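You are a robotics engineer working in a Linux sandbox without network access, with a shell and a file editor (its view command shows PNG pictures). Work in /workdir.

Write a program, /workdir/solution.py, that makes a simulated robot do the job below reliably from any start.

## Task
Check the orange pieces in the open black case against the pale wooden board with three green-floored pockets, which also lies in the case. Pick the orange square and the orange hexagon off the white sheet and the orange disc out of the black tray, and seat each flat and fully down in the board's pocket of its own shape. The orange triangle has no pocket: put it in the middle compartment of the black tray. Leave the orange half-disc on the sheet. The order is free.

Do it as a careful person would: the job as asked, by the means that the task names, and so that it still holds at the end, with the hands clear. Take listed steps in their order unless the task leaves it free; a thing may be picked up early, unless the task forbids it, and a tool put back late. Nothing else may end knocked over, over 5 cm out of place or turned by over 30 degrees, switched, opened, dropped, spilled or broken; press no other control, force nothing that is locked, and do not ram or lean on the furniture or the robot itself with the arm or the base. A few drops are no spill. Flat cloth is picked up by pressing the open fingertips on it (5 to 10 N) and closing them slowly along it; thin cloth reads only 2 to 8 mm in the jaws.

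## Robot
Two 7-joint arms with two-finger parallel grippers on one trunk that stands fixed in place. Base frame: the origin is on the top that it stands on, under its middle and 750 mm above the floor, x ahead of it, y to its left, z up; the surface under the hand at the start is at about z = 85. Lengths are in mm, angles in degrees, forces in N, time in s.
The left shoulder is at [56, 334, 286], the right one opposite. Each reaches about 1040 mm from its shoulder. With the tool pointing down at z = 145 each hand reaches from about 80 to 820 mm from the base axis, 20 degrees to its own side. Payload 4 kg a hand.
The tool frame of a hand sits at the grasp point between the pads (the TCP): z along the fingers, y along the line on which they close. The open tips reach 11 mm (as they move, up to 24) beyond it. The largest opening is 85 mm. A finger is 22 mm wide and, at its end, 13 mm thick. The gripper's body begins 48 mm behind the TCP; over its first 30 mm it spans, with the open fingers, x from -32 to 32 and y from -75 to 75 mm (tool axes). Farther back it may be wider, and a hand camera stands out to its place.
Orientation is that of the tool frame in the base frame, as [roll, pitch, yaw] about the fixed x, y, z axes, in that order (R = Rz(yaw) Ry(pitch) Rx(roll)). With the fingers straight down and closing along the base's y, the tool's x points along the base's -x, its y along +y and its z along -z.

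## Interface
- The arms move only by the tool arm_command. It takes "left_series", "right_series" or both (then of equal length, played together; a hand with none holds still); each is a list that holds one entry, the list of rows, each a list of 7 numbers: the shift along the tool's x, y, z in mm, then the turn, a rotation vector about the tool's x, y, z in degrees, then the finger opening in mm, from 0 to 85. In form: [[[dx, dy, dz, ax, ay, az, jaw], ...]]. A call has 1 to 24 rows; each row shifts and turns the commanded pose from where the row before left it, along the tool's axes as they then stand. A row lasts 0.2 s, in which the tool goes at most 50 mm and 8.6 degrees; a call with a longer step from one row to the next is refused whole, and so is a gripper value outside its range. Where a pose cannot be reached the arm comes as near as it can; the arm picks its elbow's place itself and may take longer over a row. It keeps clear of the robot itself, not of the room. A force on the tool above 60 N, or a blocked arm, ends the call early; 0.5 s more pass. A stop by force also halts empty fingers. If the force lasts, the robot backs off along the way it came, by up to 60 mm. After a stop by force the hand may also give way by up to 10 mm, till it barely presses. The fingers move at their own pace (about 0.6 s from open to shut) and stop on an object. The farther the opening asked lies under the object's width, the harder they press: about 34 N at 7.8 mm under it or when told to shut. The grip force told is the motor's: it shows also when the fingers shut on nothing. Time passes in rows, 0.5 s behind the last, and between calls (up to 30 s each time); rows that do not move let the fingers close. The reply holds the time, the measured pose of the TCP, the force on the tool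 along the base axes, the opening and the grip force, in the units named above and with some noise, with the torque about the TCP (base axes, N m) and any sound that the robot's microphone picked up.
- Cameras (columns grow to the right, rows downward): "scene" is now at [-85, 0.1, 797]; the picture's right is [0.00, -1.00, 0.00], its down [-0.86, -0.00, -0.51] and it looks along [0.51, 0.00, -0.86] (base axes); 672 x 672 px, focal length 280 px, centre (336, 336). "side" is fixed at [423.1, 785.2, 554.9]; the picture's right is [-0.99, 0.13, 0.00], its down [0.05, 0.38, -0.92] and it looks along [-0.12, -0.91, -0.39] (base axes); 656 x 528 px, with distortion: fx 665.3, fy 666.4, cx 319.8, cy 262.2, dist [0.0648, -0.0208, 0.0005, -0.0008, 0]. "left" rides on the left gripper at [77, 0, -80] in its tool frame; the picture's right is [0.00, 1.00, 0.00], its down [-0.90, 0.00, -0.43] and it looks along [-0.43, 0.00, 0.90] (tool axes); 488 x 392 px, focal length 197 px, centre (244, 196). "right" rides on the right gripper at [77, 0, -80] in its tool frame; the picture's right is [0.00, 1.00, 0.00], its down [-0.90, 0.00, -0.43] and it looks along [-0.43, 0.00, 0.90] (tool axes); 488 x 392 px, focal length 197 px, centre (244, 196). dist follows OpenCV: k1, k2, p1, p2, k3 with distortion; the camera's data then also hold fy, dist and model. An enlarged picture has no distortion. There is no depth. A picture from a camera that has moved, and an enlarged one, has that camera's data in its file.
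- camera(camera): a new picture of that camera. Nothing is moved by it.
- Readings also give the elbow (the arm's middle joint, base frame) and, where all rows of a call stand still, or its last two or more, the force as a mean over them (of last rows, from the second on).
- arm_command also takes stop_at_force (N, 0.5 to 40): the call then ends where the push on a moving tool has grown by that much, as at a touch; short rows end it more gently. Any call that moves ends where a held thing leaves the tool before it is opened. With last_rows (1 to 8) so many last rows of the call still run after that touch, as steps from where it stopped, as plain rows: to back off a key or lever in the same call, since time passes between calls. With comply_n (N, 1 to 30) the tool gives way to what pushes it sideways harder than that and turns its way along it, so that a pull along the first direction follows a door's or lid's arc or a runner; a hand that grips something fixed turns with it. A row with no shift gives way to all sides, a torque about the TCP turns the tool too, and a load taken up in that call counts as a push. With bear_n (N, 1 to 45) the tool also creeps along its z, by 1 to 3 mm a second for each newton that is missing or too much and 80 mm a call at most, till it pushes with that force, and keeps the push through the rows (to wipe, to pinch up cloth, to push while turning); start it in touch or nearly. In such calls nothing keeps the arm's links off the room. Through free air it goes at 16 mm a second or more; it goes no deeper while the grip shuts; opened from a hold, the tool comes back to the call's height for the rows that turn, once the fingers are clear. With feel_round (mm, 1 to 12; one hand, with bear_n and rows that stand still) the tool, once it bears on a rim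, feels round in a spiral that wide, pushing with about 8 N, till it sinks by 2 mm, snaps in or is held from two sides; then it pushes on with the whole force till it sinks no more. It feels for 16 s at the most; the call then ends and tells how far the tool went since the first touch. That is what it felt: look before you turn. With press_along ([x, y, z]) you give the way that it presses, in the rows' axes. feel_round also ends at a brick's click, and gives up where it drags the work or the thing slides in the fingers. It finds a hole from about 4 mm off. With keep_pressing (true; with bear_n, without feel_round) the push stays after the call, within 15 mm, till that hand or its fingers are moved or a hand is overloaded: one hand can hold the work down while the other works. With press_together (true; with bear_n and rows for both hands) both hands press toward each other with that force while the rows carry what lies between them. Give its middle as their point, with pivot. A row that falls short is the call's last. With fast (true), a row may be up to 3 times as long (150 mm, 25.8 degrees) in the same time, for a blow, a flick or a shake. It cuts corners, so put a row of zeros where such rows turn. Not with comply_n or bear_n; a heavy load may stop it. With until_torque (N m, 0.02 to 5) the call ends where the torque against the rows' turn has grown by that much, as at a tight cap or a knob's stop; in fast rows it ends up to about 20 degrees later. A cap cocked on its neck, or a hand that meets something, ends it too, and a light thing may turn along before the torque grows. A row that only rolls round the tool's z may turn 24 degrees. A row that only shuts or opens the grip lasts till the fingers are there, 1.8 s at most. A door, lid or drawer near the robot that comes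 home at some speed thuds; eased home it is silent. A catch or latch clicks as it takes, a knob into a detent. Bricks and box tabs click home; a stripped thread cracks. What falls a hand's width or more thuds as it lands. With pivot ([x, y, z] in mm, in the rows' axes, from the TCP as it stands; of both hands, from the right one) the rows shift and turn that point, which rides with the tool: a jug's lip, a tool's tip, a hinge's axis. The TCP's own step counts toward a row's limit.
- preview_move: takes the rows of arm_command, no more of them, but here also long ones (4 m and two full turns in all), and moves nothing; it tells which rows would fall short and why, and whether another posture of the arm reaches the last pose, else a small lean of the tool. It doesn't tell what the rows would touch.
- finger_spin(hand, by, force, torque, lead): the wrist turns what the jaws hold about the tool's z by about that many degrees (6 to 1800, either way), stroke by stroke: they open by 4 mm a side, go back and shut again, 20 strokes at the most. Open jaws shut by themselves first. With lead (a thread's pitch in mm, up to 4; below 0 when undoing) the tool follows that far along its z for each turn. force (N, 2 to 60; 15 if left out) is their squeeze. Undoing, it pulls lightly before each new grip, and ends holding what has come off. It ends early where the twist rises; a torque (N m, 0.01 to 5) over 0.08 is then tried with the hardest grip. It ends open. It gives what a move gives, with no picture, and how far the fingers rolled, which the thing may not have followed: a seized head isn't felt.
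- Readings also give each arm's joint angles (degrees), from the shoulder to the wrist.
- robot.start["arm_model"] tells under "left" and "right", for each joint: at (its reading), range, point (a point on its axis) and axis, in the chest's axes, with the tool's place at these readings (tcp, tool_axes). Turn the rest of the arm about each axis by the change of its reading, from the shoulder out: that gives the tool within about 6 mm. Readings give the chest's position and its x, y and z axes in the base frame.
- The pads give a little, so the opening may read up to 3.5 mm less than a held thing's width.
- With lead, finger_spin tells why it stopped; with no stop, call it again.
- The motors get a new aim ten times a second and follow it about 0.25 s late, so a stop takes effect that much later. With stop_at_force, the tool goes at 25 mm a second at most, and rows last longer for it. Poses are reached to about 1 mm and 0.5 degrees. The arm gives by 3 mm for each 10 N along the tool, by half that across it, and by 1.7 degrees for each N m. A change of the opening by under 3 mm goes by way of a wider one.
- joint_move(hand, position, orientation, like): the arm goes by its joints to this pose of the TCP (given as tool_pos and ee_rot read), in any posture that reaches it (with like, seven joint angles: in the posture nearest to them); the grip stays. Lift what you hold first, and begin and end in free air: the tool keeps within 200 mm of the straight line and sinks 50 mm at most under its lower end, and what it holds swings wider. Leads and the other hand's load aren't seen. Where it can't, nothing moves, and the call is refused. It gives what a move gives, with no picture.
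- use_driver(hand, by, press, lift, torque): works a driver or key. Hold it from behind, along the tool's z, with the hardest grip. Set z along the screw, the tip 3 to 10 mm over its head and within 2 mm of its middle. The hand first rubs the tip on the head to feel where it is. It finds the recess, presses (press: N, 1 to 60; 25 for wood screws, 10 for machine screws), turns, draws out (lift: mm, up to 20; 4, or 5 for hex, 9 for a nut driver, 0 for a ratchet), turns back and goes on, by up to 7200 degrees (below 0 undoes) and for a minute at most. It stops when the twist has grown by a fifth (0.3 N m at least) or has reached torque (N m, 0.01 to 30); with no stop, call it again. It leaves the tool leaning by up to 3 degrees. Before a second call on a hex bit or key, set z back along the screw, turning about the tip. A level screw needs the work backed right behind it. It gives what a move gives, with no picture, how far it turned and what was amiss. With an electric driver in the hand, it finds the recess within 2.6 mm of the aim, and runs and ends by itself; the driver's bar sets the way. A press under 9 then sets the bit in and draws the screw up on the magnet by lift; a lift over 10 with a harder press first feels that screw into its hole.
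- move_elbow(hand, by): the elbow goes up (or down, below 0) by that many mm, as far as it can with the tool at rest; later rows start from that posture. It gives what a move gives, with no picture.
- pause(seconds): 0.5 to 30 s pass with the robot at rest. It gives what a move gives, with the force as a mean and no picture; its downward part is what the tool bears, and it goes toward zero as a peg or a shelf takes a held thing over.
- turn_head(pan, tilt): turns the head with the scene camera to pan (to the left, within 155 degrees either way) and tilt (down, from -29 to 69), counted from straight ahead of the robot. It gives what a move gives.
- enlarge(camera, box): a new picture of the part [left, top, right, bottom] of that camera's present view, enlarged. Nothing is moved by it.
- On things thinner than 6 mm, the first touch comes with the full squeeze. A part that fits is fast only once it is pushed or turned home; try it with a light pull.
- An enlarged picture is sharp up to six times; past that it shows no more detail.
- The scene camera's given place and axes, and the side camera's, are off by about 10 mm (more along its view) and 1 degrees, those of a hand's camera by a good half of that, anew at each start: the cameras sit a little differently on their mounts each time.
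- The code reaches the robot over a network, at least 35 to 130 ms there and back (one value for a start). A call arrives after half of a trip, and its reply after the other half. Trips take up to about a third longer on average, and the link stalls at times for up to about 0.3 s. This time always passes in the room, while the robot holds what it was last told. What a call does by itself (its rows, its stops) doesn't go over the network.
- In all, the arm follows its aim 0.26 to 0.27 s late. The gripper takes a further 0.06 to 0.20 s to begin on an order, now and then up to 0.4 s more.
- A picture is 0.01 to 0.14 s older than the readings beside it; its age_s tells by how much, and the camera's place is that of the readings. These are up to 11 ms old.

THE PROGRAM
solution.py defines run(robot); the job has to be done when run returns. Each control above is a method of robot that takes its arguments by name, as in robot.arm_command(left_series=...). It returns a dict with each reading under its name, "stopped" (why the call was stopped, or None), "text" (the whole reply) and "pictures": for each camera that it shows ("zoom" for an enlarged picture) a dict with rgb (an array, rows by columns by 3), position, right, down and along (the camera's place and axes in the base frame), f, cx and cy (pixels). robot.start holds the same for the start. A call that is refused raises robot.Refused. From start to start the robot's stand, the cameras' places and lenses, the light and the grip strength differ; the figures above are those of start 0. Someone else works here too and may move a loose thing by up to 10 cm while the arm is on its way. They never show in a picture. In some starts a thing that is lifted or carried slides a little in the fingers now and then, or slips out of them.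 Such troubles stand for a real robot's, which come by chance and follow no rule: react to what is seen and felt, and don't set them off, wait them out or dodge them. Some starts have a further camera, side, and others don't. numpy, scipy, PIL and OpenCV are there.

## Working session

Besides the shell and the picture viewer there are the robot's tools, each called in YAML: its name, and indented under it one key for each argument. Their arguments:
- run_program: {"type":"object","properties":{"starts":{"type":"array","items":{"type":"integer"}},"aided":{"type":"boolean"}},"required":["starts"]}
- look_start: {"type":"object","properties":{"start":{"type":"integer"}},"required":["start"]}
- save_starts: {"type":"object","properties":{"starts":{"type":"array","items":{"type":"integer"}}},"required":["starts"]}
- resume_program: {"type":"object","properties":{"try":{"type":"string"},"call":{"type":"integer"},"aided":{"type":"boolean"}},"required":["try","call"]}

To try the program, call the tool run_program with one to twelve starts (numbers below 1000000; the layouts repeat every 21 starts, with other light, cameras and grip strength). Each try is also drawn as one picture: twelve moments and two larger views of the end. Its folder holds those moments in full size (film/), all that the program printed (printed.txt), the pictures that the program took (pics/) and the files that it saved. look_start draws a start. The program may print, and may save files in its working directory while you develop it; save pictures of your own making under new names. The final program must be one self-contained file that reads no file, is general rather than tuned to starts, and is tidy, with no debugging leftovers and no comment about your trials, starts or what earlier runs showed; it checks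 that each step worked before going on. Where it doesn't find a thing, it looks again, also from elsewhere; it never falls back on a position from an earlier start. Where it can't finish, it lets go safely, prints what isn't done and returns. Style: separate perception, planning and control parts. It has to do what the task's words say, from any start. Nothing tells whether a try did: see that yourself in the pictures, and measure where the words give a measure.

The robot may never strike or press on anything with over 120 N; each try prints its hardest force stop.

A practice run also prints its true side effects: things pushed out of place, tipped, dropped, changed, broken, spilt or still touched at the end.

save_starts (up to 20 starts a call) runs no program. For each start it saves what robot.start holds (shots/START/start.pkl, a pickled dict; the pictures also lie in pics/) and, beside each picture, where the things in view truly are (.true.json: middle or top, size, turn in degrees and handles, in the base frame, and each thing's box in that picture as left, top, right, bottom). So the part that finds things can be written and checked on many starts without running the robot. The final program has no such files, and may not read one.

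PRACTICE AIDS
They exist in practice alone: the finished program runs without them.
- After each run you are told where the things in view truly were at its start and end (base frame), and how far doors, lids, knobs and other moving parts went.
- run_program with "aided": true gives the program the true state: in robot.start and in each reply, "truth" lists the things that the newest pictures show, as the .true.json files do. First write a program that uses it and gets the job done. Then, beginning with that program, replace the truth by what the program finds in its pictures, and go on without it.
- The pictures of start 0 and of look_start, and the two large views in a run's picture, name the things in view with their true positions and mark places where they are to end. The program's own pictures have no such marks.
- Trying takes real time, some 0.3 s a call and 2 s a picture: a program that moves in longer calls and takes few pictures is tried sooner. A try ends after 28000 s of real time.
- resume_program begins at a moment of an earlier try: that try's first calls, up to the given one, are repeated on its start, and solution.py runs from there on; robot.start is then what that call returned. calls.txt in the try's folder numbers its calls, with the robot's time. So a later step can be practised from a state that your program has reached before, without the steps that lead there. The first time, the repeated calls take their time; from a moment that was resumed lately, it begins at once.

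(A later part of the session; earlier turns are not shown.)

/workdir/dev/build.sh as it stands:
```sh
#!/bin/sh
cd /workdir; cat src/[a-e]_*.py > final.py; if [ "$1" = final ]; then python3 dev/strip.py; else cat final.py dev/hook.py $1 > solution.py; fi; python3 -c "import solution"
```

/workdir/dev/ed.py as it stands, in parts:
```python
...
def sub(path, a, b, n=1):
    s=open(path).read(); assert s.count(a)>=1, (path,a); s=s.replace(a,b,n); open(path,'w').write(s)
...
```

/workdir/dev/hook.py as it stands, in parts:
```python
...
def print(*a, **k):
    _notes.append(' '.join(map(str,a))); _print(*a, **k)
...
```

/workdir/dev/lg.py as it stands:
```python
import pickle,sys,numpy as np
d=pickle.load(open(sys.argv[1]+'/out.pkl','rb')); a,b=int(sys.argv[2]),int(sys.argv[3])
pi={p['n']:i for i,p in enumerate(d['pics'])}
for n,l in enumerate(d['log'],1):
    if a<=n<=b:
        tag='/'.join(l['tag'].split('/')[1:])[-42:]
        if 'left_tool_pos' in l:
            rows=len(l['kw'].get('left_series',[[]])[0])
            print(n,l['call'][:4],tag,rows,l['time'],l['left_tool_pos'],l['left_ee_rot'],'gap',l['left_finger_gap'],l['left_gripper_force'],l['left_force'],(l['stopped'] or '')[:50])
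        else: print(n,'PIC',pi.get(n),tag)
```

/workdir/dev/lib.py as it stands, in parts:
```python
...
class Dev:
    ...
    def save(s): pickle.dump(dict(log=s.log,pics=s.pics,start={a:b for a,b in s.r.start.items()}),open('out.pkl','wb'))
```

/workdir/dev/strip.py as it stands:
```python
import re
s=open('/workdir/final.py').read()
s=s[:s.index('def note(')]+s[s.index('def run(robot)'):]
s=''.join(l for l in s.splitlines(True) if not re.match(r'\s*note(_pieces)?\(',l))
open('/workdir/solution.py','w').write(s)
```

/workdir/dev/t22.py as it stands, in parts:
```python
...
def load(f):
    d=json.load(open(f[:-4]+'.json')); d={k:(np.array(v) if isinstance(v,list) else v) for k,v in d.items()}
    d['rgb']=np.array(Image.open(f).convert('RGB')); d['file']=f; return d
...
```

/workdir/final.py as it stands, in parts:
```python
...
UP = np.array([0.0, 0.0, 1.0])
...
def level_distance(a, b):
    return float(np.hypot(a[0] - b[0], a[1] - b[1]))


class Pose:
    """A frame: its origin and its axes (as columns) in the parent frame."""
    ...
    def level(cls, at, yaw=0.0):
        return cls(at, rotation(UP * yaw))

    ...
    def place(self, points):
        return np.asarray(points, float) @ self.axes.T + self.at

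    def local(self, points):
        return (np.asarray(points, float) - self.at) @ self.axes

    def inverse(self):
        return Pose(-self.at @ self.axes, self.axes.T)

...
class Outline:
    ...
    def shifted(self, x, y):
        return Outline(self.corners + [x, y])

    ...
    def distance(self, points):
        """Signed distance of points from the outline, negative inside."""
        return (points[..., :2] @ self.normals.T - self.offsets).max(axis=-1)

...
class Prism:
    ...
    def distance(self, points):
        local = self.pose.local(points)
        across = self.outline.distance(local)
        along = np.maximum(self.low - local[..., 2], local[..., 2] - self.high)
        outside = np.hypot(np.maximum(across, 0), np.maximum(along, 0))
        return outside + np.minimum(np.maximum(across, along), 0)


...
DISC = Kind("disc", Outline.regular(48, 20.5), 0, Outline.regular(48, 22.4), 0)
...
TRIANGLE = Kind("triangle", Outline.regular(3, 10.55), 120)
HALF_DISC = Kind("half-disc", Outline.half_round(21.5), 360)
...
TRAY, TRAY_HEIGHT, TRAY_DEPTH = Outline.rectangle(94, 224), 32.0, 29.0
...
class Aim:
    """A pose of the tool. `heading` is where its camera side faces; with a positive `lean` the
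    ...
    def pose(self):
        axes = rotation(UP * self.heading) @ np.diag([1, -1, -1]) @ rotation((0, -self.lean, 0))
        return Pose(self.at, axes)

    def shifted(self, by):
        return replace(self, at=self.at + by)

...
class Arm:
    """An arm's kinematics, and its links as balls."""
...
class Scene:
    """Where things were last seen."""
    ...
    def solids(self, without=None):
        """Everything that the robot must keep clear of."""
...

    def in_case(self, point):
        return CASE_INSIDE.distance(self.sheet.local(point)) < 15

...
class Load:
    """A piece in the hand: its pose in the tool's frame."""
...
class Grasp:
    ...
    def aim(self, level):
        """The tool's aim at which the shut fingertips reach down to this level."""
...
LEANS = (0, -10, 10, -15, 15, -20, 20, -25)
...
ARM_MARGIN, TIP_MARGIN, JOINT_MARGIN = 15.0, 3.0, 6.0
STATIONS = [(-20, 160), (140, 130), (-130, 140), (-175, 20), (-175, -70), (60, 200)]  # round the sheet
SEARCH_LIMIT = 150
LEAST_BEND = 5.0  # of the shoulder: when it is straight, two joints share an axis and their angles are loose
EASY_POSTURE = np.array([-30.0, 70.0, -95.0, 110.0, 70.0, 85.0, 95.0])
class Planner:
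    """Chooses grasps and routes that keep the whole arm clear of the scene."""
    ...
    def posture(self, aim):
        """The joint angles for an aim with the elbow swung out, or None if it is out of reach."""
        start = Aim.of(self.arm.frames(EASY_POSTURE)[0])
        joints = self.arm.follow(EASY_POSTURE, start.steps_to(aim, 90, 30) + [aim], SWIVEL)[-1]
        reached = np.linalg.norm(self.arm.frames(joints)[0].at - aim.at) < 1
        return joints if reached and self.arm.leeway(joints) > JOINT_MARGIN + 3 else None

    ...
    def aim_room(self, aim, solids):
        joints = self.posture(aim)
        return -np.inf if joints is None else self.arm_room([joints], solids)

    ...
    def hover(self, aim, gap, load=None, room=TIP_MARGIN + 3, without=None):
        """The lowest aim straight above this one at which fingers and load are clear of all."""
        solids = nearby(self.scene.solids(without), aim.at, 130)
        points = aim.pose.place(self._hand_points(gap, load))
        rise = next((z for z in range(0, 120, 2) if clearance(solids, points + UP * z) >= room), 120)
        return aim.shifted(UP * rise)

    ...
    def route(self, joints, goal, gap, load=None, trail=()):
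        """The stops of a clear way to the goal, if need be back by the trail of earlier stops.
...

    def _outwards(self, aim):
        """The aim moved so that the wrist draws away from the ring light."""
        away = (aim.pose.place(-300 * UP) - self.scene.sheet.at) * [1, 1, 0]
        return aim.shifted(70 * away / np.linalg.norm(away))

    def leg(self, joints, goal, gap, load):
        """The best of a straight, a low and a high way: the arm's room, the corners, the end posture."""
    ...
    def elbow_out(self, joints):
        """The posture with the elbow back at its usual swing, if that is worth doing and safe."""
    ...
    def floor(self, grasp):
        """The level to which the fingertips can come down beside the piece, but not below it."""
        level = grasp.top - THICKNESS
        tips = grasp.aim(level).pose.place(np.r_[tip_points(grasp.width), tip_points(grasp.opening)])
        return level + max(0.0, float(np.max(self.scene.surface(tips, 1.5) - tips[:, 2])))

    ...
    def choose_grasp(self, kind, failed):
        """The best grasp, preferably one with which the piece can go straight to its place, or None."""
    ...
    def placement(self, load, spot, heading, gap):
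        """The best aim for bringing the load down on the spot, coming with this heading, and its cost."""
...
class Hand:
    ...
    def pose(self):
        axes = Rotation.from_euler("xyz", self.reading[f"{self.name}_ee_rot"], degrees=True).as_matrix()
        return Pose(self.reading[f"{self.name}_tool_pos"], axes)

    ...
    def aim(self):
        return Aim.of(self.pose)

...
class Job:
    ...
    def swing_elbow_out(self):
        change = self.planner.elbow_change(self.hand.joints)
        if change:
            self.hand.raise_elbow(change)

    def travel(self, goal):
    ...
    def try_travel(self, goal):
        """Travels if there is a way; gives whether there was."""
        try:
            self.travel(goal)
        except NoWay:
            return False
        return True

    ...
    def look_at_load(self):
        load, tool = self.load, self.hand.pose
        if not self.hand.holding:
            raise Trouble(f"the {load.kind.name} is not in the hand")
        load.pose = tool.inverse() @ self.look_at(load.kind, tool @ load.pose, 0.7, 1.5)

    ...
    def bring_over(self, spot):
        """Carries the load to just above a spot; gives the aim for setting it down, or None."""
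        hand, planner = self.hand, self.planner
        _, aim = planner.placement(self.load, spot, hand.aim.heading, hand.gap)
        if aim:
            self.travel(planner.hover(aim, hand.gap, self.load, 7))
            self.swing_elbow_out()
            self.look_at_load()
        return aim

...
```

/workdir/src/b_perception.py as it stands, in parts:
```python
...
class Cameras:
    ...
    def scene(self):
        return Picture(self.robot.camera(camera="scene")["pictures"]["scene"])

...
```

```bash
cd /workdir && for d in runs/01[78]_*; do if grep -q "held thing left\|not in the hand" $d/printed.txt; then echo "== $d"; python3 dev/lg.py $d 0 600 | grep -B3 "held thing left" | cut -c1-175; fi; done
```

```text
== runs/017_start32
129 arm_ work_a_round/move/pick/rise/follow 8 212.7 [569.5, 67.9, 146.8] [-179.9, 0.2, -89.6] gap 40.8 20.8 [-0.1, 0.1, -0.4] 
130 PIC 36 ork_a_round/move/pick/look_at_load/look_at
131 move ng_over/travel/swing_elbow_out/raise_elbow 0 217.6 [569.4, 68.2, 146.6] [-180.0, 0.2, -89.6] gap 33.4 0.1 [-0.4, -0.1, -0.3] 
132 arm_ _a_round/move/put/bring_over/travel/follow 21 218.5 [569.5, 68.2, 146.7] [-179.9, 0.2, -89.6] gap 33.4 0.0 [-0.1, 0.2, 0.4] stopped in row 1 (left hand): the held thi
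== runs/017_start33
== runs/017_start35
60 arm_ work_a_round/move/pick/squeeze/grip 1 105.0 [381.7, 26.1, 114.1] [-179.7, -19.7, -122.8] gap 41.0 35.1 [0.5, -0.5, -0.1] 
61 arm_ work_a_round/move/pick/rise/follow 5 106.7 [382.5, 26.4, 125.5] [179.9, -20.0, -122.7] gap 41.0 35.5 [0.2, -0.5, -0.7] 
62 PIC 19 ork_a_round/move/pick/look_at_load/look_at
63 arm_ _a_round/move/put/bring_over/travel/follow 21 111.8 [229.7, 90.9, 127.0] [179.9, -19.7, -179.8] gap 33.6 0.1 [-0.4, -0.4, -0.6] stopped in row 21 (left hand): the held
== runs/017_start39
59 arm_ work_a_round/move/pick/squeeze/grip 1 109.5 [381.5, 26.2, 113.4] [-179.8, -20.1, -123.1] gap 41.4 37.2 [-0.3, -0.4, 0.4] 
60 arm_ work_a_round/move/pick/rise/follow 5 111.2 [381.2, 26.2, 123.0] [-179.8, -20.1, -123.1] gap 41.4 37.2 [-0.3, 0.9, -0.2] 
61 PIC 17 ork_a_round/move/pick/look_at_load/look_at
62 arm_ _a_round/move/put/bring_over/travel/follow 15 115.6 [230.2, 89.9, 129.5] [179.6, -20.0, -180.0] gap 33.3 0.1 [0.5, -0.2, 0.2] stopped in row 15 (left hand): the held t
--
161 arm_ work_a_round/move/pick/squeeze/grip 1 280.4 [490.6, 48.8, 113.9] [-179.6, -10.0, -179.6] gap 32.2 36.9 [0.8, 0.2, 2.0] 
162 arm_ work_a_round/move/pick/rise/follow 5 282.1 [490.2, 48.5, 125.6] [179.9, -9.9, -179.5] gap 32.2 36.7 [-0.7, 1.0, -0.6] 
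163 PIC 43 ork_a_round/move/pick/look_at_load/look_at
164 arm_ _a_round/move/put/bring_over/travel/follow 18 284.3 [491.0, 49.4, 146.1] [179.9, -9.8, -179.5] gap 23.5 0.0 [-0.1, 0.0, -0.1] stopped in row 4 (left hand): the held t
== runs/017_start40
58 arm_ work_a_round/move/pick/squeeze/grip 1 101.4 [380.9, 26.4, 113.8] [179.9, -20.1, -123.0] gap 41.4 23.5 [0.3, -1.1, 0.3] 
59 arm_ work_a_round/move/pick/rise/follow 5 103.0 [380.7, 27.1, 125.3] [179.9, -20.1, -123.0] gap 41.4 22.8 [0.3, -0.5, 0.9] 
60 PIC 17 ork_a_round/move/pick/look_at_load/look_at
61 arm_ _a_round/move/put/bring_over/travel/follow 21 106.4 [305.8, 57.6, 123.7] [-179.7, -19.9, -151.8] gap 35.7 0.2 [-1.1, 0.7, 0.1] stopped in row 12 (left hand): the held 
== runs/017_start41
109 arm_ work_a_round/move/pick/touch_down/shift 6 174.1 [455.7, 65.0, 111.7] [179.9, -10.3, -119.9] gap 41.9 0.1 [-0.1, -0.1, 0.4] stopped in row 6 (left hand): the force on 
110 arm_ work_a_round/move/pick/shift 1 174.8 [455.6, 65.0, 113.9] [179.9, -10.3, -119.9] gap 41.9 0.1 [-0.2, 0.4, 0.5] 
111 arm_ work_a_round/move/pick/squeeze/grip 1 176.3 [455.8, 65.4, 113.9] [179.7, -9.9, -119.8] gap 31.9 39.9 [0.0, 0.1, 0.1] 
112 arm_ work_a_round/move/pick/rise/follow 5 178.5 [455.9, 64.7, 125.6] [-179.6, -10.0, -120.0] gap 22.9 0.0 [-0.3, 0.5, 0.0] stopped in row 5 (left hand): the held thing lef
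== runs/018_start44
142 arm_ work_a_round/move/pick/squeeze/grip 1 237.0 [569.3, 68.5, 112.6] [179.9, 0.1, -89.4] gap 41.1 20.2 [-0.2, 0.3, -0.2] 
143 arm_ work_a_round/move/pick/rise/follow 8 239.2 [569.0, 68.5, 146.3] [179.9, 0.1, -89.4] gap 41.1 20.2 [0.8, -0.2, 0.0] 
144 PIC 37 ork_a_round/move/pick/look_at_load/look_at
145 arm_ _a_round/move/put/bring_over/travel/follow 21 246.7 [523.8, 122.2, 153.5] [-179.6, 0.0, -65.1] gap 33.2 0.1 [0.6, 0.0, 0.1] stopped in row 11 (left hand): the held th
--
198 arm_ work_a_round/move/pick/settle/follow 11 338.6 [534.1, 133.9, 112.2] [179.8, 0.0, -89.6] gap 48.4 0.0 [-0.6, -0.1, -0.2] 
199 arm_ work_a_round/move/pick/touch_down/shift 6 340.2 [534.6, 133.9, 109.1] [179.8, 0.1, -89.6] gap 48.4 0.2 [0.0, -0.4, 0.4] stopped in row 5 (left hand): the force on the
200 arm_ work_a_round/move/pick/shift 1 341.0 [534.8, 132.9, 110.0] [179.8, 0.0, -89.6] gap 48.4 0.1 [0.0, 0.0, -0.7] 
201 arm_ work_a_round/move/pick/squeeze/grip 1 343.1 [539.1, 132.6, 113.7] [-179.1, -0.2, -89.3] gap 33.6 0.4 [-0.6, 0.1, 1.0] stopped in row 1 (left hand): the held thing lef
== runs/018_start53
53 arm_ work_a_round/move/pick/squeeze/grip 1 95.2 [382.2, 25.9, 113.6] [-179.6, -20.0, -123.3] gap 41.2 20.4 [-0.1, 0.8, 0.3] 
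54 arm_ work_a_round/move/pick/rise/follow 5 96.9 [381.0, 26.0, 125.8] [179.9, -20.3, -123.1] gap 41.2 20.3 [-0.6, -0.4, -1.0] 
55 PIC 15 ork_a_round/move/pick/look_at_load/look_at
56 arm_ _a_round/move/put/bring_over/travel/follow 21 101.6 [233.9, 88.2, 125.2] [179.9, -19.6, -178.8] gap 35.5 0.1 [-0.2, 0.0, -0.8] stopped in row 18 (left hand): the held 
--
148 arm_ work_a_round/move/pick/squeeze/grip 1 262.8 [462.2, 60.3, 113.7] [-179.8, -9.9, -120.3] gap 32.2 20.0 [0.9, -0.5, -0.5] 
149 arm_ work_a_round/move/pick/rise/follow 5 264.5 [461.0, 61.6, 125.6] [-179.8, -9.9, -120.4] gap 32.2 20.9 [-1.2, -0.2, -0.3] 
150 PIC 37 ork_a_round/move/pick/look_at_load/look_at
151 arm_ _a_round/move/put/bring_over/travel/follow 14 267.4 [501.6, 40.1, 150.1] [179.4, -10.1, -120.3] gap 23.8 0.1 [-0.9, 0.3, -0.3] stopped in row 8 (left hand): the held 
== runs/018_start55
```

```bash
cd /workdir && grep -v "look \|half-disc" runs/018_start53/notes.txt | cut -c1-150 | head -100; python3 dev/lg.py runs/018_start53 140 156 | cut -c1-200
```

```text
  4/1   sheet [396.8   3.   80.7] 0.02 0.97
 29/9   cal [-4.4 -0.2 -9.  -0.4  0.2 -0.1 -0.1] [229.2  20.8  94.6] -0.06 [1.  1.  1.  1.  1.  0.9 1.  1. ]
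 37/11  board [228.7  20.1  94.5] -0.08 1.0
 41/12  sheet [399.3  -0.   88. ] 0.14 0.96
 44/13  tray [567.3   1.9 116.7] 0.47
 44/13    square [381.1  25.1  92.5] 57.01 0.01 False
 44/13    triangle [459.9  60.1  92.7] 89.98 0.0 False
 44/13    disc [571.2  68.9  92.7] -4.6 0.0 False
 44/13    hexagon [349.3 -60.   92.7] -0.01 0.0 False
 44/13  GRASP square 237.01 -20 0 10 0.0
 48/14     floor 87.75 88.31 [-0.8  0.1  1.1]
 48/14     gap 41.2 41.0 [-0.1, 0.8, 0.3] [-0.6  0.3  0.3]
Looking again: the left arm was stopped: stopped in row 18 (left hand): the held thing left the tool; the commanded pose is now the measured one.
 67/17  board [228.8  20.1  94.5] -0.06 1.0
 71/18  sheet [399.5   0.2  88.1] 0.07 0.93
 74/19  tray [568.    1.9 116.7] 0.47
 74/19    disc [571.3  68.8  92.7] 9.73 0.0 False
 74/19    hexagon [349.4 -60.   92.7] -0.11 0.0 False
 74/19    triangle [460.1  60.1  92.7] 90.1 0.0 False
 74/19    square [285.1  66.7  96.2] 18.5 7.48 False
 83/22  inspected [285.1  66.7  96.2] 3 ['square']
 83/22    square [285.1  66.6  96.7] 18.54 7.55 False
 83/22  SLIDE square [297.3  61.1 121.9] 270.0 -10 [45.  0.  0.]
 99/24  board [228.8  20.1  94.5] -0.04 1.0
103/25  sheet [405.7  -2.5  87.9] -0.34 0.84
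106/26  tray [571.    1.4 116.7] -0.2
106/26    hexagon [355.2 -62.2  92.7] -0.42 0.0 False
106/26    disc [575.2  68.1  92.7] 0.22 0.0 False
106/26    square [291.5  64.8  95.8] 17.09 6.42 False
106/26    triangle [466.6  57.   92.7] 89.72 0.0 False
114/29  inspected [291.5  64.8  95.8] 3 ['square']
114/29    square [291.7  64.8  96.3] 17.31 6.08 False
114/29  GRASP hexagon 329.58 -20 0 10 0.0
121/30     floor 87.75 87.99 [ 1.2 -0.5  1.1]
121/30     gap 38.1 38.0 [-0.4, 0.0, -0.3] [ 1.3 -0.4  0.2]
130/33  board [228.8  20.1  94.5] -0.05 0.49
134/34     down True [-0.3  0.3  0.3] -1.24
137/35  GRASP triangle 239.72 -10 0 10 0.0
143/36     floor 87.75 87.95 [0.5 0.5 1. ]
143/36     gap 32.2 31.65 [0.9, -0.5, -0.5] [ 0.4  0.8 -0.1]
Looking again: the left arm was stopped: stopped in row 8 (left hand): the held thing left the tool; the commanded pose is now the measured one.
160/39  board [228.8  20.   94.4] -0.06 0.96
164/40  sheet [405.6  -2.6  88.1] -0.31 0.9
167/41  tray [571.6   0.7 116.7] -0.2
167/41    disc [575.4  68.1  92.7] -0.1 0.0 False
167/41    hexagon [228.7 -50.6  95.7] -0.43 0.0 True
167/41    square [290.9  64.7  97.4] 15.92 4.5 False
167/41    triangle [454.3  27.1  92.7] 71.65 0.0 False
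175/44  inspected [290.9  64.7  97.4] 3 ['square']
175/44    square [291.8  64.8  96.4] 16.97 8.13 False
175/44  GRASP triangle 221.65 -10 0 10 0.0
179/45     floor 87.75 88.15 [0.3 0.7 0.8]
179/45     gap 31.9 31.65 [-0.8, -0.4, 0.2] [ 0.5  0.7 -0.2]
191/48     down True [-0.4  0.1 -0.6] -14.39
194/49  GRASP disc 269.8 0 2 7 21.0
198/50     floor 87.75 89.1 [ 1.3  0.5 -0.3]
198/50     gap 40.9 41.08 [-0.2, 0.1, -0.3] [0.9 0.6 0.4]
209/53  board [228.6  20.2  94.4] -0.03 0.62
214/54     down True [0.6 0.3 1.3] -1.8
217/55  GRASP square 196.97 15 0 10 0.0
222/56     gap 41.5 40.97 [-0.3, -0.2, 1.3] [ 0.5 -0.5 -0.5]
236/59  board [228.3  20.2  94.4] -0.07 0.5
242/60     down True [ 0.4 -0.7  0.6] -0.81
252/63  board [228.7  20.   94.5] -0.01 0.67
256/64  sheet [404.5  -2.8  88.1] -0.05 0.92
259/65  tray [571.1   0.7 116.7] -0.2
259/65    triangle [570.9   2.3  92.8] 92.34 0.0 True
259/65    disc [229.4  19.6  95.7] -0.46 0.0 True
259/65    hexagon [228.7 -50.6  95.8] -0.29 0.0 True
259/65    square [227.4  90.7  95.7] -0.53 0.0 True
cpu 62 time 459.0 calls 260 pics 66
140 move ve/pick/travel/swing_elbow_out/raise_elbow 0 250.0 [345.0, 6.6, 131.0] [-179.9, -15.8, -75.1] gap 42.0 0.0 [-0.4, -0.2, 0.0] 
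141 arm_ work_a_round/move/pick/travel/follow 16 254.1 [461.2, 60.7, 126.3] [179.6, -10.3, -120.2] gap 42.0 0.1 [-0.4, -0.3, 0.4] 
142 move ound/move/pick/swing_elbow_out/raise_elbow 0 255.3 [461.2, 60.5, 126.0] [179.7, -10.1, -120.3] gap 42.0 0.1 [-0.5, 0.8, 0.0] 
143 PIC 36 work_a_round/move/pick/look_at
144 arm_ work_a_round/move/pick/settle/follow 5 257.3 [464.5, 61.4, 116.5] [-179.9, -9.9, -120.4] gap 42.0 0.1 [0.1, 0.1, -0.3] 
145 arm_ work_a_round/move/pick/settle/shift 1 258.1 [462.8, 61.5, 116.6] [-179.8, -9.9, -120.3] gap 42.0 0.0 [0.3, -0.4, 0.8] 
146 arm_ work_a_round/move/pick/touch_down/shift 6 260.0 [462.1, 60.5, 111.6] [-179.9, -9.9, -120.3] gap 42.6 0.2 [-0.5, -0.2, 0.3] stopped in row 6 (left hand): the force on the too
147 arm_ work_a_round/move/pick/shift 1 260.9 [462.2, 60.4, 113.9] [-179.8, -9.9, -120.3] gap 42.3 0.1 [-0.6, 0.2, -0.1] 
148 arm_ work_a_round/move/pick/squeeze/grip 1 262.8 [462.2, 60.3, 113.7] [-179.8, -9.9, -120.3] gap 32.2 20.0 [0.9, -0.5, -0.5] 
149 arm_ work_a_round/move/pick/rise/follow 5 264.5 [461.0, 61.6, 125.6] [-179.8, -9.9, -120.4] gap 32.2 20.9 [-1.2, -0.2, -0.3] 
150 PIC 37 ork_a_round/move/pick/look_at_load/look_at
151 arm_ _a_round/move/put/bring_over/travel/follow 14 267.4 [501.6, 40.1, 150.1] [179.4, -10.1, -120.3] gap 23.8 0.1 [-0.9, 0.3, -0.3] stopped in row 8 (left hand): the held thing left 
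152 arm_ recover/grip 1 268.2 [501.7, 40.6, 150.2] [179.5, -10.1, -120.2] gap 32.0 0.0 [0.7, 0.1, -1.2] 
153 arm_ recover/rise/follow 5 269.9 [502.0, 40.7, 158.1] [179.9, -9.9, -120.3] gap 32.0 0.1 [0.3, 0.0, 0.4] 
154 arm_ urvey/pictures_of/try_travel/travel/follow 9 272.7 [365.1, 64.2, 182.7] [-179.8, -15.3, -105.4] gap 32.0 0.0 [-0.1, 0.1, -0.2] 
155 arm_ urvey/pictures_of/try_travel/travel/follow 9 275.3 [229.0, 88.8, 208.6] [179.7, -19.9, -89.9] gap 32.0 0.1 [0.2, -0.2, -0.5] 
156 arm_ work_a_round/survey/pictures_of/grip 1 276.5 [229.0, 88.7, 208.6] [179.7, -19.9, -89.9] gap 85.2 0.0 [0.0, 0.2, 0.7] 
```

```bash
cd /workdir && cat > dev/t31.py <<'E'
import sys,pickle,numpy as np,cv2
from PIL import Image
d=pickle.load(open('/workdir/runs/018_start53/out.pkl','rb'))
ims=[d['pics'][i]['rgb'] for i in (36,37,45,46)]
top=np.hstack(ims)
# contrast-stretched
out=[]
for im in ims:
    g=im.astype(np.float32); m=(g[...,0]>150)&(g[...,2]<90)
    r=cv2.GaussianBlur(g[...,0]+g[...,1],(0,0),1.5); mu=np.median(r[m])
    out.append(np.clip((r-mu)*10+128,0,255).astype(np.uint8)[...,None].repeat(3,2))
Image.fromarray(np.vstack([top,np.hstack(out)])).resize((1560,627)).save('m1.png')
E
python3 dev/t31.py
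python3 - <<'E'
import json,glob
for s in (0,1,2,3,4,5):
    f=sorted(glob.glob(f'/workdir/shots/{s}/pics/*scene.true.json'))
    if not f: continue
    t=json.load(open(f[0]))
    t=t if isinstance(t,list) else t.get('things',t)
    print(s,[(x.get('name'),[round(v) for v in (x.get('middle') or x.get('top'))][:2]) for x in t if any(k in x.get('name','') for k in('orange','sheet','tray','board'))])
E
```

```text
0 [('sorting tray middle compartment', [618, 2]), ('shape board square pocket', [279, 90]), ('shape board disc pocket', [279, 20]), ('shape board hexagon pocket', [279, -50])]
1 [('sorting tray middle compartment', [568, 52]), ('shape board square pocket', [229, 140]), ('shape board disc pocket', [229, 70]), ('shape board hexagon pocket', [229, 0])]
2 [('sorting tray middle compartment', [568, 2]), ('shape board square pocket', [229, 90]), ('shape board disc pocket', [229, 20]), ('shape board hexagon pocket', [229, -50])]
3 [('sorting tray middle compartment', [618, 2]), ('shape board square pocket', [279, 90]), ('shape board disc pocket', [279, 20]), ('shape board hexagon pocket', [279, -50])]Traceback (most recent call last):
  File "<stdin>", line 7, in <module>
TypeError: 'NoneType' object is not iterable
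```

View /workdir/m1.png

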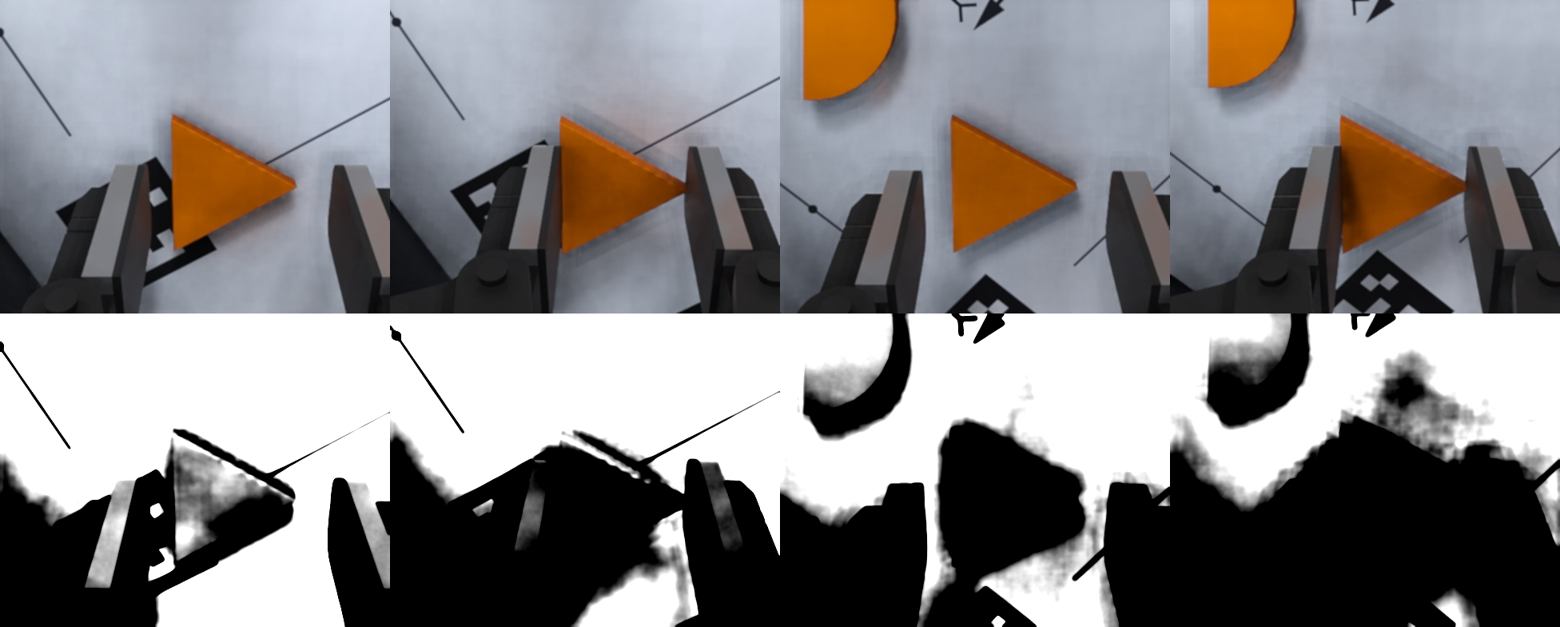

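```bash
cd /workdir && cat dev/ed.py; for s in 44 45 46; do grep -A8 "tray \[" runs/018_start$s/notes.txt | head -8; grep GRASP runs/018_start$s/notes.txt | head -4; done; cat > dev/t32.py <<'E'
import sys,pickle,time; sys.path.insert(0,'/workdir')
from final import *
d=pickle.load(open('/workdir/runs/018_start53/out.pkl','rb'))
arm=Arm(d['start'],'left')
for S in [(450,0),(400,50),(400,0)]:
  S=np.array([*S,88.]); sc=Scene(Pose.level(S,0),Pose.level(S+(-171,20,6.7),0),Pose.level(S+(168,2,29),0)); P=Planner(arm,sc)
  for y in (-70,0,70):
    for x in (76,84):
      print(S[:2],x,y,[(h,l,round(P.aim_room(Aim(S+(x,y,31),h,l),sc.solids()))) if P.posture(Aim(S+(x,y,31),h,l)) is not None else None for h in (180,240,270) for l in (0,-10,-20)])
E
python3 dev/t32.py
```

```text
A,B,C,D,J=['/workdir/src/'+x for x in ('a_geometry.py','b_perception.py','c_planning.py','d_control.py','e_job.py')]
def sub(path, a, b, n=1):
    s=open(path).read(); assert s.count(a)>=1, (path,a); s=s.replace(a,b,n); open(path,'w').write(s)
def between(path, a, b, new):
    s=open(path).read(); i=s.index(a); j=s.index(b,i+1) if b else len(s); open(path,'w').write(s[:i]+new+s[j:])
 47/13  tray [567.6   1.9 116.9] 0.54
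 47/13    half-disc [437.7 -24.   92.8] 127.08 0.0 False
 47/13    triangle [460.1  60.1  92.9] 90.21 0.0 False
 47/13    disc [571.   68.8  92.9] 3.84 0.0 False
 47/13    hexagon [349.5 -60.2  92.7] 0.15 0.0 False
 47/13    square [381.1  24.8  92.7] 57.08 0.0 False
 47/13  GRASP square 237.08 -20 0 10 0.0
 51/14     look square [380.8  24.8  92.9] 56.99 0.07 1.0
 47/13  GRASP square 237.08 -20 0 10 0.0
 68/19  GRASP hexagon 330.15 -20 0 10 0.0
 92/25  GRASP triangle 240.21 -10 0 10 0.0
113/30  GRASP triangle 186.74 -10 0 10 0.0
 45/13  tray [618.1   1.7 116.3] 0.49
 45/13    half-disc [487.6 -24.1  92.1] 127.03 0.0 False
 45/13    triangle [509.9  60.   92.3] 90.15 0.0 False
 45/13    disc [621.1  68.6  92.3] -5.63 0.0 False
 45/13    hexagon [399.4 -60.2  92.3] 0.13 0.0 False
 45/13    square [430.9  24.7  92. ] 57.08 0.0 False
 45/13  GRASP square 237.08 -20 0 10 0.0
 49/14     look square [430.6  24.8  92.1] 57.03 0.01 1.0
 45/13  GRASP square 237.08 -20 0 10 0.0
 74/19  GRASP hexagon 330.13 -20 0 10 0.0
105/25  GRASP triangle 240.15 -10 0 10 0.0
125/30  GRASP disc 270.49 0 2 7 21.43
 42/12  tray [567.9  52.  117.2] 0.42
 42/12    half-disc [437.4  26.5  93. ] 127.0 0.0 False
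 42/12    disc [571.1 119.1  93.2] 0.38 0.0 False
 42/12    hexagon [349.1  -9.8  93.1] -0.09 0.0 False
 42/12    triangle [459.5 110.2  92.5] 89.8 2.93 False
 42/12    square [380.9  75.5  93. ] 56.98 0.0 False
 46/14  inspected [459.5 110.2  92.5] 2 ['triangle']
 46/14    triangle [459.3 110.2  93.1] 89.98 0.0 False
 46/14  GRASP square 236.98 -20 0 10 0.0
 69/20  GRASP hexagon 329.91 -20 0 10 0.0
 99/26  GRASP triangle 239.98 -10 0 10 0.0
120/31  GRASP disc 270.42 0 2 7 22.13
[450.   0.] 76 -70 [(180, 0, -35), (180, -10, 6), (180, -20, 31), (240, 0, -35), (240, -10, -7), (240, -20, 13), (270, 0, -35), (270, -10, -25), (270, -20, 19)]
[450.   0.] 84 -70 [(180, 0, -30), (180, -10, 12), None, (240, 0, -30), (240, -10, 0), (240, -20, 20), (270, 0, -30), (270, -10, -20), (270, -20, 22)]
[450.   0.] 76 0 [(180, 0, -13), (180, -10, 26), (180, -20, 45), (240, 0, -13), (240, -10, 24), (240, -20, 43), (270, 0, -13), (270, -10, 11), (270, -20, 43)]
[450.   0.] 84 0 [(180, 0, -9), (180, -10, 33), (180, -20, 43), (240, 0, -9), (240, -10, 28), (240, -20, 43), (270, 0, -9), (270, -10, 16), (270, -20, 43)]
[450.   0.] 76 70 [(180, 0, 16), (180, -10, 40), (180, -20, 45), (240, 0, 16), (240, -10, 46), (240, -20, 43), (270, 0, 16), (270, -10, 47), (270, -20, 43)]
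[450.   0.] 84 70 [(180, 0, 19), (180, -10, 46), (180, -20, 43), (240, 0, 19), (240, -10, 46), (240, -20, 43), (270, 0, 19), (270, -10, 46), (270, -20, 43)]
[400.  50.] 76 -70 [(180, 0, -32), (180, -10, 13), (180, -20, 31), (240, 0, -32), (240, -10, -7), (240, -20, 13), (270, 0, -32), (270, -10, -25), (270, -20, 19)]
[400.  50.] 84 -70 [(180, 0, -25), (180, -10, 19), (180, -20, 31), (240, 0, -25), (240, -10, 0), (240, -20, 20), (270, 0, -25), (270, -10, -20), (270, -20, 22)]
[400.  50.] 76 0 [(180, 0, -13), (180, -10, 26), (180, -20, 45), (240, 0, -13), (240, -10, 24), (240, -20, 43), (270, 0, -13), (270, -10, 11), (270, -20, 43)]
[400.  50.] 84 0 [(180, 0, -9), (180, -10, 33), (180, -20, 43), (240, 0, -9), (240, -10, 28), (240, -20, 43), (270, 0, -9), (270, -10, 16), (270, -20, 43)]
[400.  50.] 76 70 [(180, 0, 16), (180, -10, 40), (180, -20, 45), (240, 0, 16), (240, -10, 46), (240, -20, 43), (270, 0, 16), (270, -10, 47), (270, -20, 43)]
[400.  50.] 84 70 [(180, 0, 19), (180, -10, 46), (180, -20, 43), (240, 0, 19), (240, -10, 46), (240, -20, 43), (270, 0, 19), (270, -10, 46), (270, -20, 43)]
[400.   0.] 76 -70 [(180, 0, -32), (180, -10, 12), (180, -20, 31), (240, 0, -32), (240, -10, -7), (240, -20, 13), (270, 0, -32), (270, -10, -25), (270, -20, 19)]
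[400.   0.] 84 -70 [(180, 0, -25), (180, -10, 18), (180, -20, 31), (240, 0, -25), (240, -10, 0), (240, -20, 20), (270, 0, -25), (270, -10, -20), (270, -20, 22)]
[400.   0.] 76 0 [(180, 0, -13), (180, -10, 26), (180, -20, 45), (240, 0, -13), (240, -10, 24), (240, -20, 43), (270, 0, -13), (270, -10, 11), (270, -20, 43)]
[400.   0.] 84 0 [(180, 0, -9), (180, -10, 33), (180, -20, 43), (240, 0, -9), (240, -10, 28), (240, -20, 43), (270, 0, -9), (270, -10, 16), (270, -20, 43)]
[400.   0.] 76 70 [(180, 0, 16), (180, -10, 40), (180, -20, 45), (240, 0, 16), (240, -10, 46), (240, -20, 43), (270, 0, 16), (270, -10, 47), (270, -20, 43)]
[400.   0.] 84 70 [(180, 0, 19), (180, -10, 46), (180, -20, 43), (240, 0, 19), (240, -10, 46), (240, -20, 43), (270, 0, 19), (270, -10, 46), (270, -20, 43)]
```

```bash
cd /workdir && cat > dev/e4.py <<'E'
import sys; sys.path.insert(0,'/workdir/dev')
from ed import *
sub(C,'''    def in_case(self, point):
''','''    def in_tray(self, point):
        return TRAY.distance(self.tray.local(point)) < 0

    def in_case(self, point):
''')
sub(C,'''SEARCH_LIMIT = 150
''','''DOORSTEP = 90.0  # from the middle of the tray towards the sheet
SEARCH_LIMIT = 150
''')
sub(C,'''    def _outwards(self, aim):
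''','''    def doorstep(self, start, goal, gap, load):
        """The stop low over the sheet by which a load goes into or out of the tray, or None.
        So it is high up only over the tray's wall, and passes no gap that it could be lost in."""
        scene = self.scene
        if scene.in_tray(start.at) == scene.in_tray(goal.at):
            return None
        inside = start if scene.in_tray(start.at) else goal
        at = scene.tray.place((-DOORSTEP, scene.tray.local(inside.at)[1], -TRAY_DEPTH))
        for lean in np.arange(inside.lean, min(LEANS), -5):
            stop = self.hover(Aim(at, inside.heading, lean), gap, load, 7)
            if self.aim_room(stop.shifted(UP * TRAY_DEPTH), scene.solids()) > ARM_MARGIN + 3:
                return stop
        return None

    def _outwards(self, aim):
''')
sub(J,'''            self.travel(planner.hover(aim, hand.gap, self.load, 7))
            self.swing_elbow_out()
            self.look_at_load()
''','''            above = planner.hover(aim, hand.gap, self.load, 7)
            doorstep = planner.doorstep(hand.aim, above, hand.gap, self.load)
            if doorstep:
                self.try_travel(doorstep)
            self.travel(above)
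            self.swing_elbow_out()
            self.look_at_load()
''')
E
python3 dev/e4.py && sh dev/build.sh && cat > dev/t33.py <<'E'
import sys,pickle,time; sys.path.insert(0,'/workdir')
from final import *
d=pickle.load(open('/workdir/runs/018_start53/out.pkl','rb'))
arm=Arm(d['start'],'left')
np.set_printoptions(precision=0,suppress=True)
def show(a,S): return (tuple((a.at-S).round()),round(a.heading),round(a.lean))
for S in [(450,0),(400,50),(400,0)]:
  S=np.array([*S,88.]); sc=Scene(Pose.level(S,0),Pose.level(S+(-171,20,6.7),0),Pose.level(S+(168,2,29),0)); P=Planner(arm,sc)
  for kind,at,yaw in ((DISC,(171,69,5),0),(TRIANGLE,(60,60,5),90),(TRIANGLE,(-20,20,5),70)):
    sc.pieces={kind:Pose.level(S+at,yaw),HALF_DISC:Pose.level(S+(37,-24,5),127)}
    g=P.choose_grasp(kind,[]); aim=g.aim(P.floor(g)+.8); load=Load(kind,aim.pose.inverse()@g.piece); del sc.pieces[kind]
    start=P.hover(aim,g.width,load,10); q=P.posture(start)
    t=time.time()
    _,goal=P.placement(load,sc.goal(kind),aim.heading,g.width); above=P.hover(goal,g.width,load,7)
    ds=P.doorstep(start,above,g.width,load)
    print(kind.name,'start',[float(v) for v in show(start,S)[0]],show(start,S)[1:])
    for target in ([ds] if ds else [])+[above]:
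      for stop in P.route(q,target,g.width,load):
        room,corners,q=P.leg(P.elbow_out(q),stop,g.width,load)
        print('    ',round(room),[([float(v) for v in show(c,S)[0]],*show(c,S)[1:]) for c in corners])
    print('   t',round(time.time()-t,1))
E
python3 dev/t33.py
```

```text
disc start [169.0, 69.0, 59.0] (270, 0)
     23 [([169.0, 69.0, 58.0], 270, 0), ([78.0, 69.0, 58.0], 270, -10), ([78.0, 69.0, 34.0], 270, -10)]
     17 [([78.0, 69.0, 34.0], 270, -10), ([-49.0, 45.0, 34.0], 270, -10), ([-49.0, 45.0, 41.0], 270, -10)]
     20 [([-175.0, 20.0, 48.0], 270, -10)]
     55 [([-174.0, 21.0, 47.0], 240, -5)]
     56 [([-172.0, 22.0, 38.0], 210, 0)]
   t 1.3
triangle start [56.0, 64.0, 36.0] (240, -10)
     45 [([78.0, 6.0, 36.0], 240, -20)]
     27 [([78.0, 6.0, 60.0], 240, -20), ([164.0, 6.0, 60.0], 240, -10), ([164.0, 6.0, 32.0], 240, -10)]
   t 0.7
triangle start [-15.0, 22.0, 38.0] (280, -20)
     22 [([-15.0, 22.0, 58.0], 280, -20), ([172.0, 6.0, 58.0], 300, -20), ([172.0, 6.0, 52.0], 300, -20)]
   t 0.7
disc start [169.0, 69.0, 59.0] (270, 0)
     23 [([169.0, 69.0, 58.0], 270, 0), ([78.0, 69.0, 58.0], 270, -10), ([78.0, 69.0, 34.0], 270, -10)]
     17 [([78.0, 69.0, 34.0], 270, -10), ([-49.0, 45.0, 34.0], 270, -10), ([-49.0, 45.0, 41.0], 270, -10)]
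     20 [([-175.0, 20.0, 48.0], 270, -10)]
     57 [([-174.0, 19.0, 43.0], 300, -5)]
     42 [([-172.0, 18.0, 38.0], 330, 0)]
   t 1.4
triangle start [56.0, 64.0, 36.0] (240, -10)
     45 [([78.0, 6.0, 36.0], 240, -20)]
     27 [([78.0, 6.0, 60.0], 240, -20), ([164.0, 6.0, 60.0], 240, -10), ([164.0, 6.0, 32.0], 240, -10)]
   t 0.7
triangle start [-15.0, 22.0, 36.0] (280, -20)
     21 [([-15.0, 22.0, 60.0], 280, -20), ([172.0, 6.0, 60.0], 300, -20), ([172.0, 6.0, 52.0], 300, -20)]
   t 0.5
disc start [169.0, 69.0, 59.0] (270, 0)
     23 [([169.0, 69.0, 58.0], 270, 0), ([78.0, 69.0, 58.0], 270, -10), ([78.0, 69.0, 34.0], 270, -10)]
     17 [([78.0, 69.0, 34.0], 270, -10), ([-49.0, 45.0, 34.0], 270, -10), ([-49.0, 45.0, 41.0], 270, -10)]
     20 [([-175.0, 20.0, 48.0], 270, -10)]
     47 [([-174.0, 21.0, 47.0], 240, -5)]
     48 [([-172.0, 22.0, 38.0], 210, 0)]
   t 0.9
triangle start [56.0, 64.0, 38.0] (240, -10)
     44 [([78.0, 6.0, 36.0], 240, -20)]
     27 [([78.0, 6.0, 60.0], 240, -20), ([164.0, 6.0, 60.0], 240, -10), ([164.0, 6.0, 32.0], 240, -10)]
   t 0.6
triangle start [-15.0, 22.0, 36.0] (280, -20)
     21 [([-15.0, 22.0, 60.0], 280, -20), ([172.0, 6.0, 60.0], 300, -20), ([172.0, 6.0, 52.0], 300, -20)]
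   t 0.4
```

```bash
cd /workdir && cat > dev/e5.py <<'E'
import sys; sys.path.insert(0,'/workdir/dev')
from ed import *
sub(C,'''        """The stop low over the sheet by which a load goes into or out of the tray, or None.
        So it is high up only over the tray's wall, and passes no gap that it could be lost in."""
        scene = self.scene
        if scene.in_tray(start.at) == scene.in_tray(goal.at):
            return None
''','''        """The stop low over the sheet on a long carry into or out of the tray, or None. By way of
        it the load is high up only over the tray's wall, and passes no gap that it could be lost in."""
        scene = self.scene
        if scene.in_tray(start.at) == scene.in_tray(goal.at) or level_distance(start.at, goal.at) < 150:
            return None
''')
E
python3 dev/e5.py && sh dev/build.sh && python3 dev/t33.py | head -14 && awk 'length>110' final.py
```

```text
disc start [169.0, 69.0, 59.0] (270, 0)
     23 [([169.0, 69.0, 58.0], 270, 0), ([78.0, 69.0, 58.0], 270, -10), ([78.0, 69.0, 34.0], 270, -10)]
     17 [([78.0, 69.0, 34.0], 270, -10), ([-49.0, 45.0, 34.0], 270, -10), ([-49.0, 45.0, 41.0], 270, -10)]
     20 [([-175.0, 20.0, 48.0], 270, -10)]
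     55 [([-174.0, 21.0, 47.0], 240, -5)]
     56 [([-172.0, 22.0, 38.0], 210, 0)]
   t 1.2
triangle start [56.0, 64.0, 36.0] (240, -10)
     18 [([56.0, 64.0, 60.0], 240, -10), ([164.0, 6.0, 60.0], 240, -10), ([164.0, 6.0, 32.0], 240, -10)]
   t 0.5
triangle start [-15.0, 22.0, 38.0] (280, -20)
     22 [([-15.0, 22.0, 58.0], 280, -20), ([172.0, 6.0, 58.0], 300, -20), ([172.0, 6.0, 52.0], 300, -20)]
   t 0.6
disc start [169.0, 69.0, 59.0] (270, 0)
            note("   floor", floor, hand.pose.at[2] - tip_depth(hand.gap, hand.aim.lean), hand.miss(grasp.aim(floor)))
```

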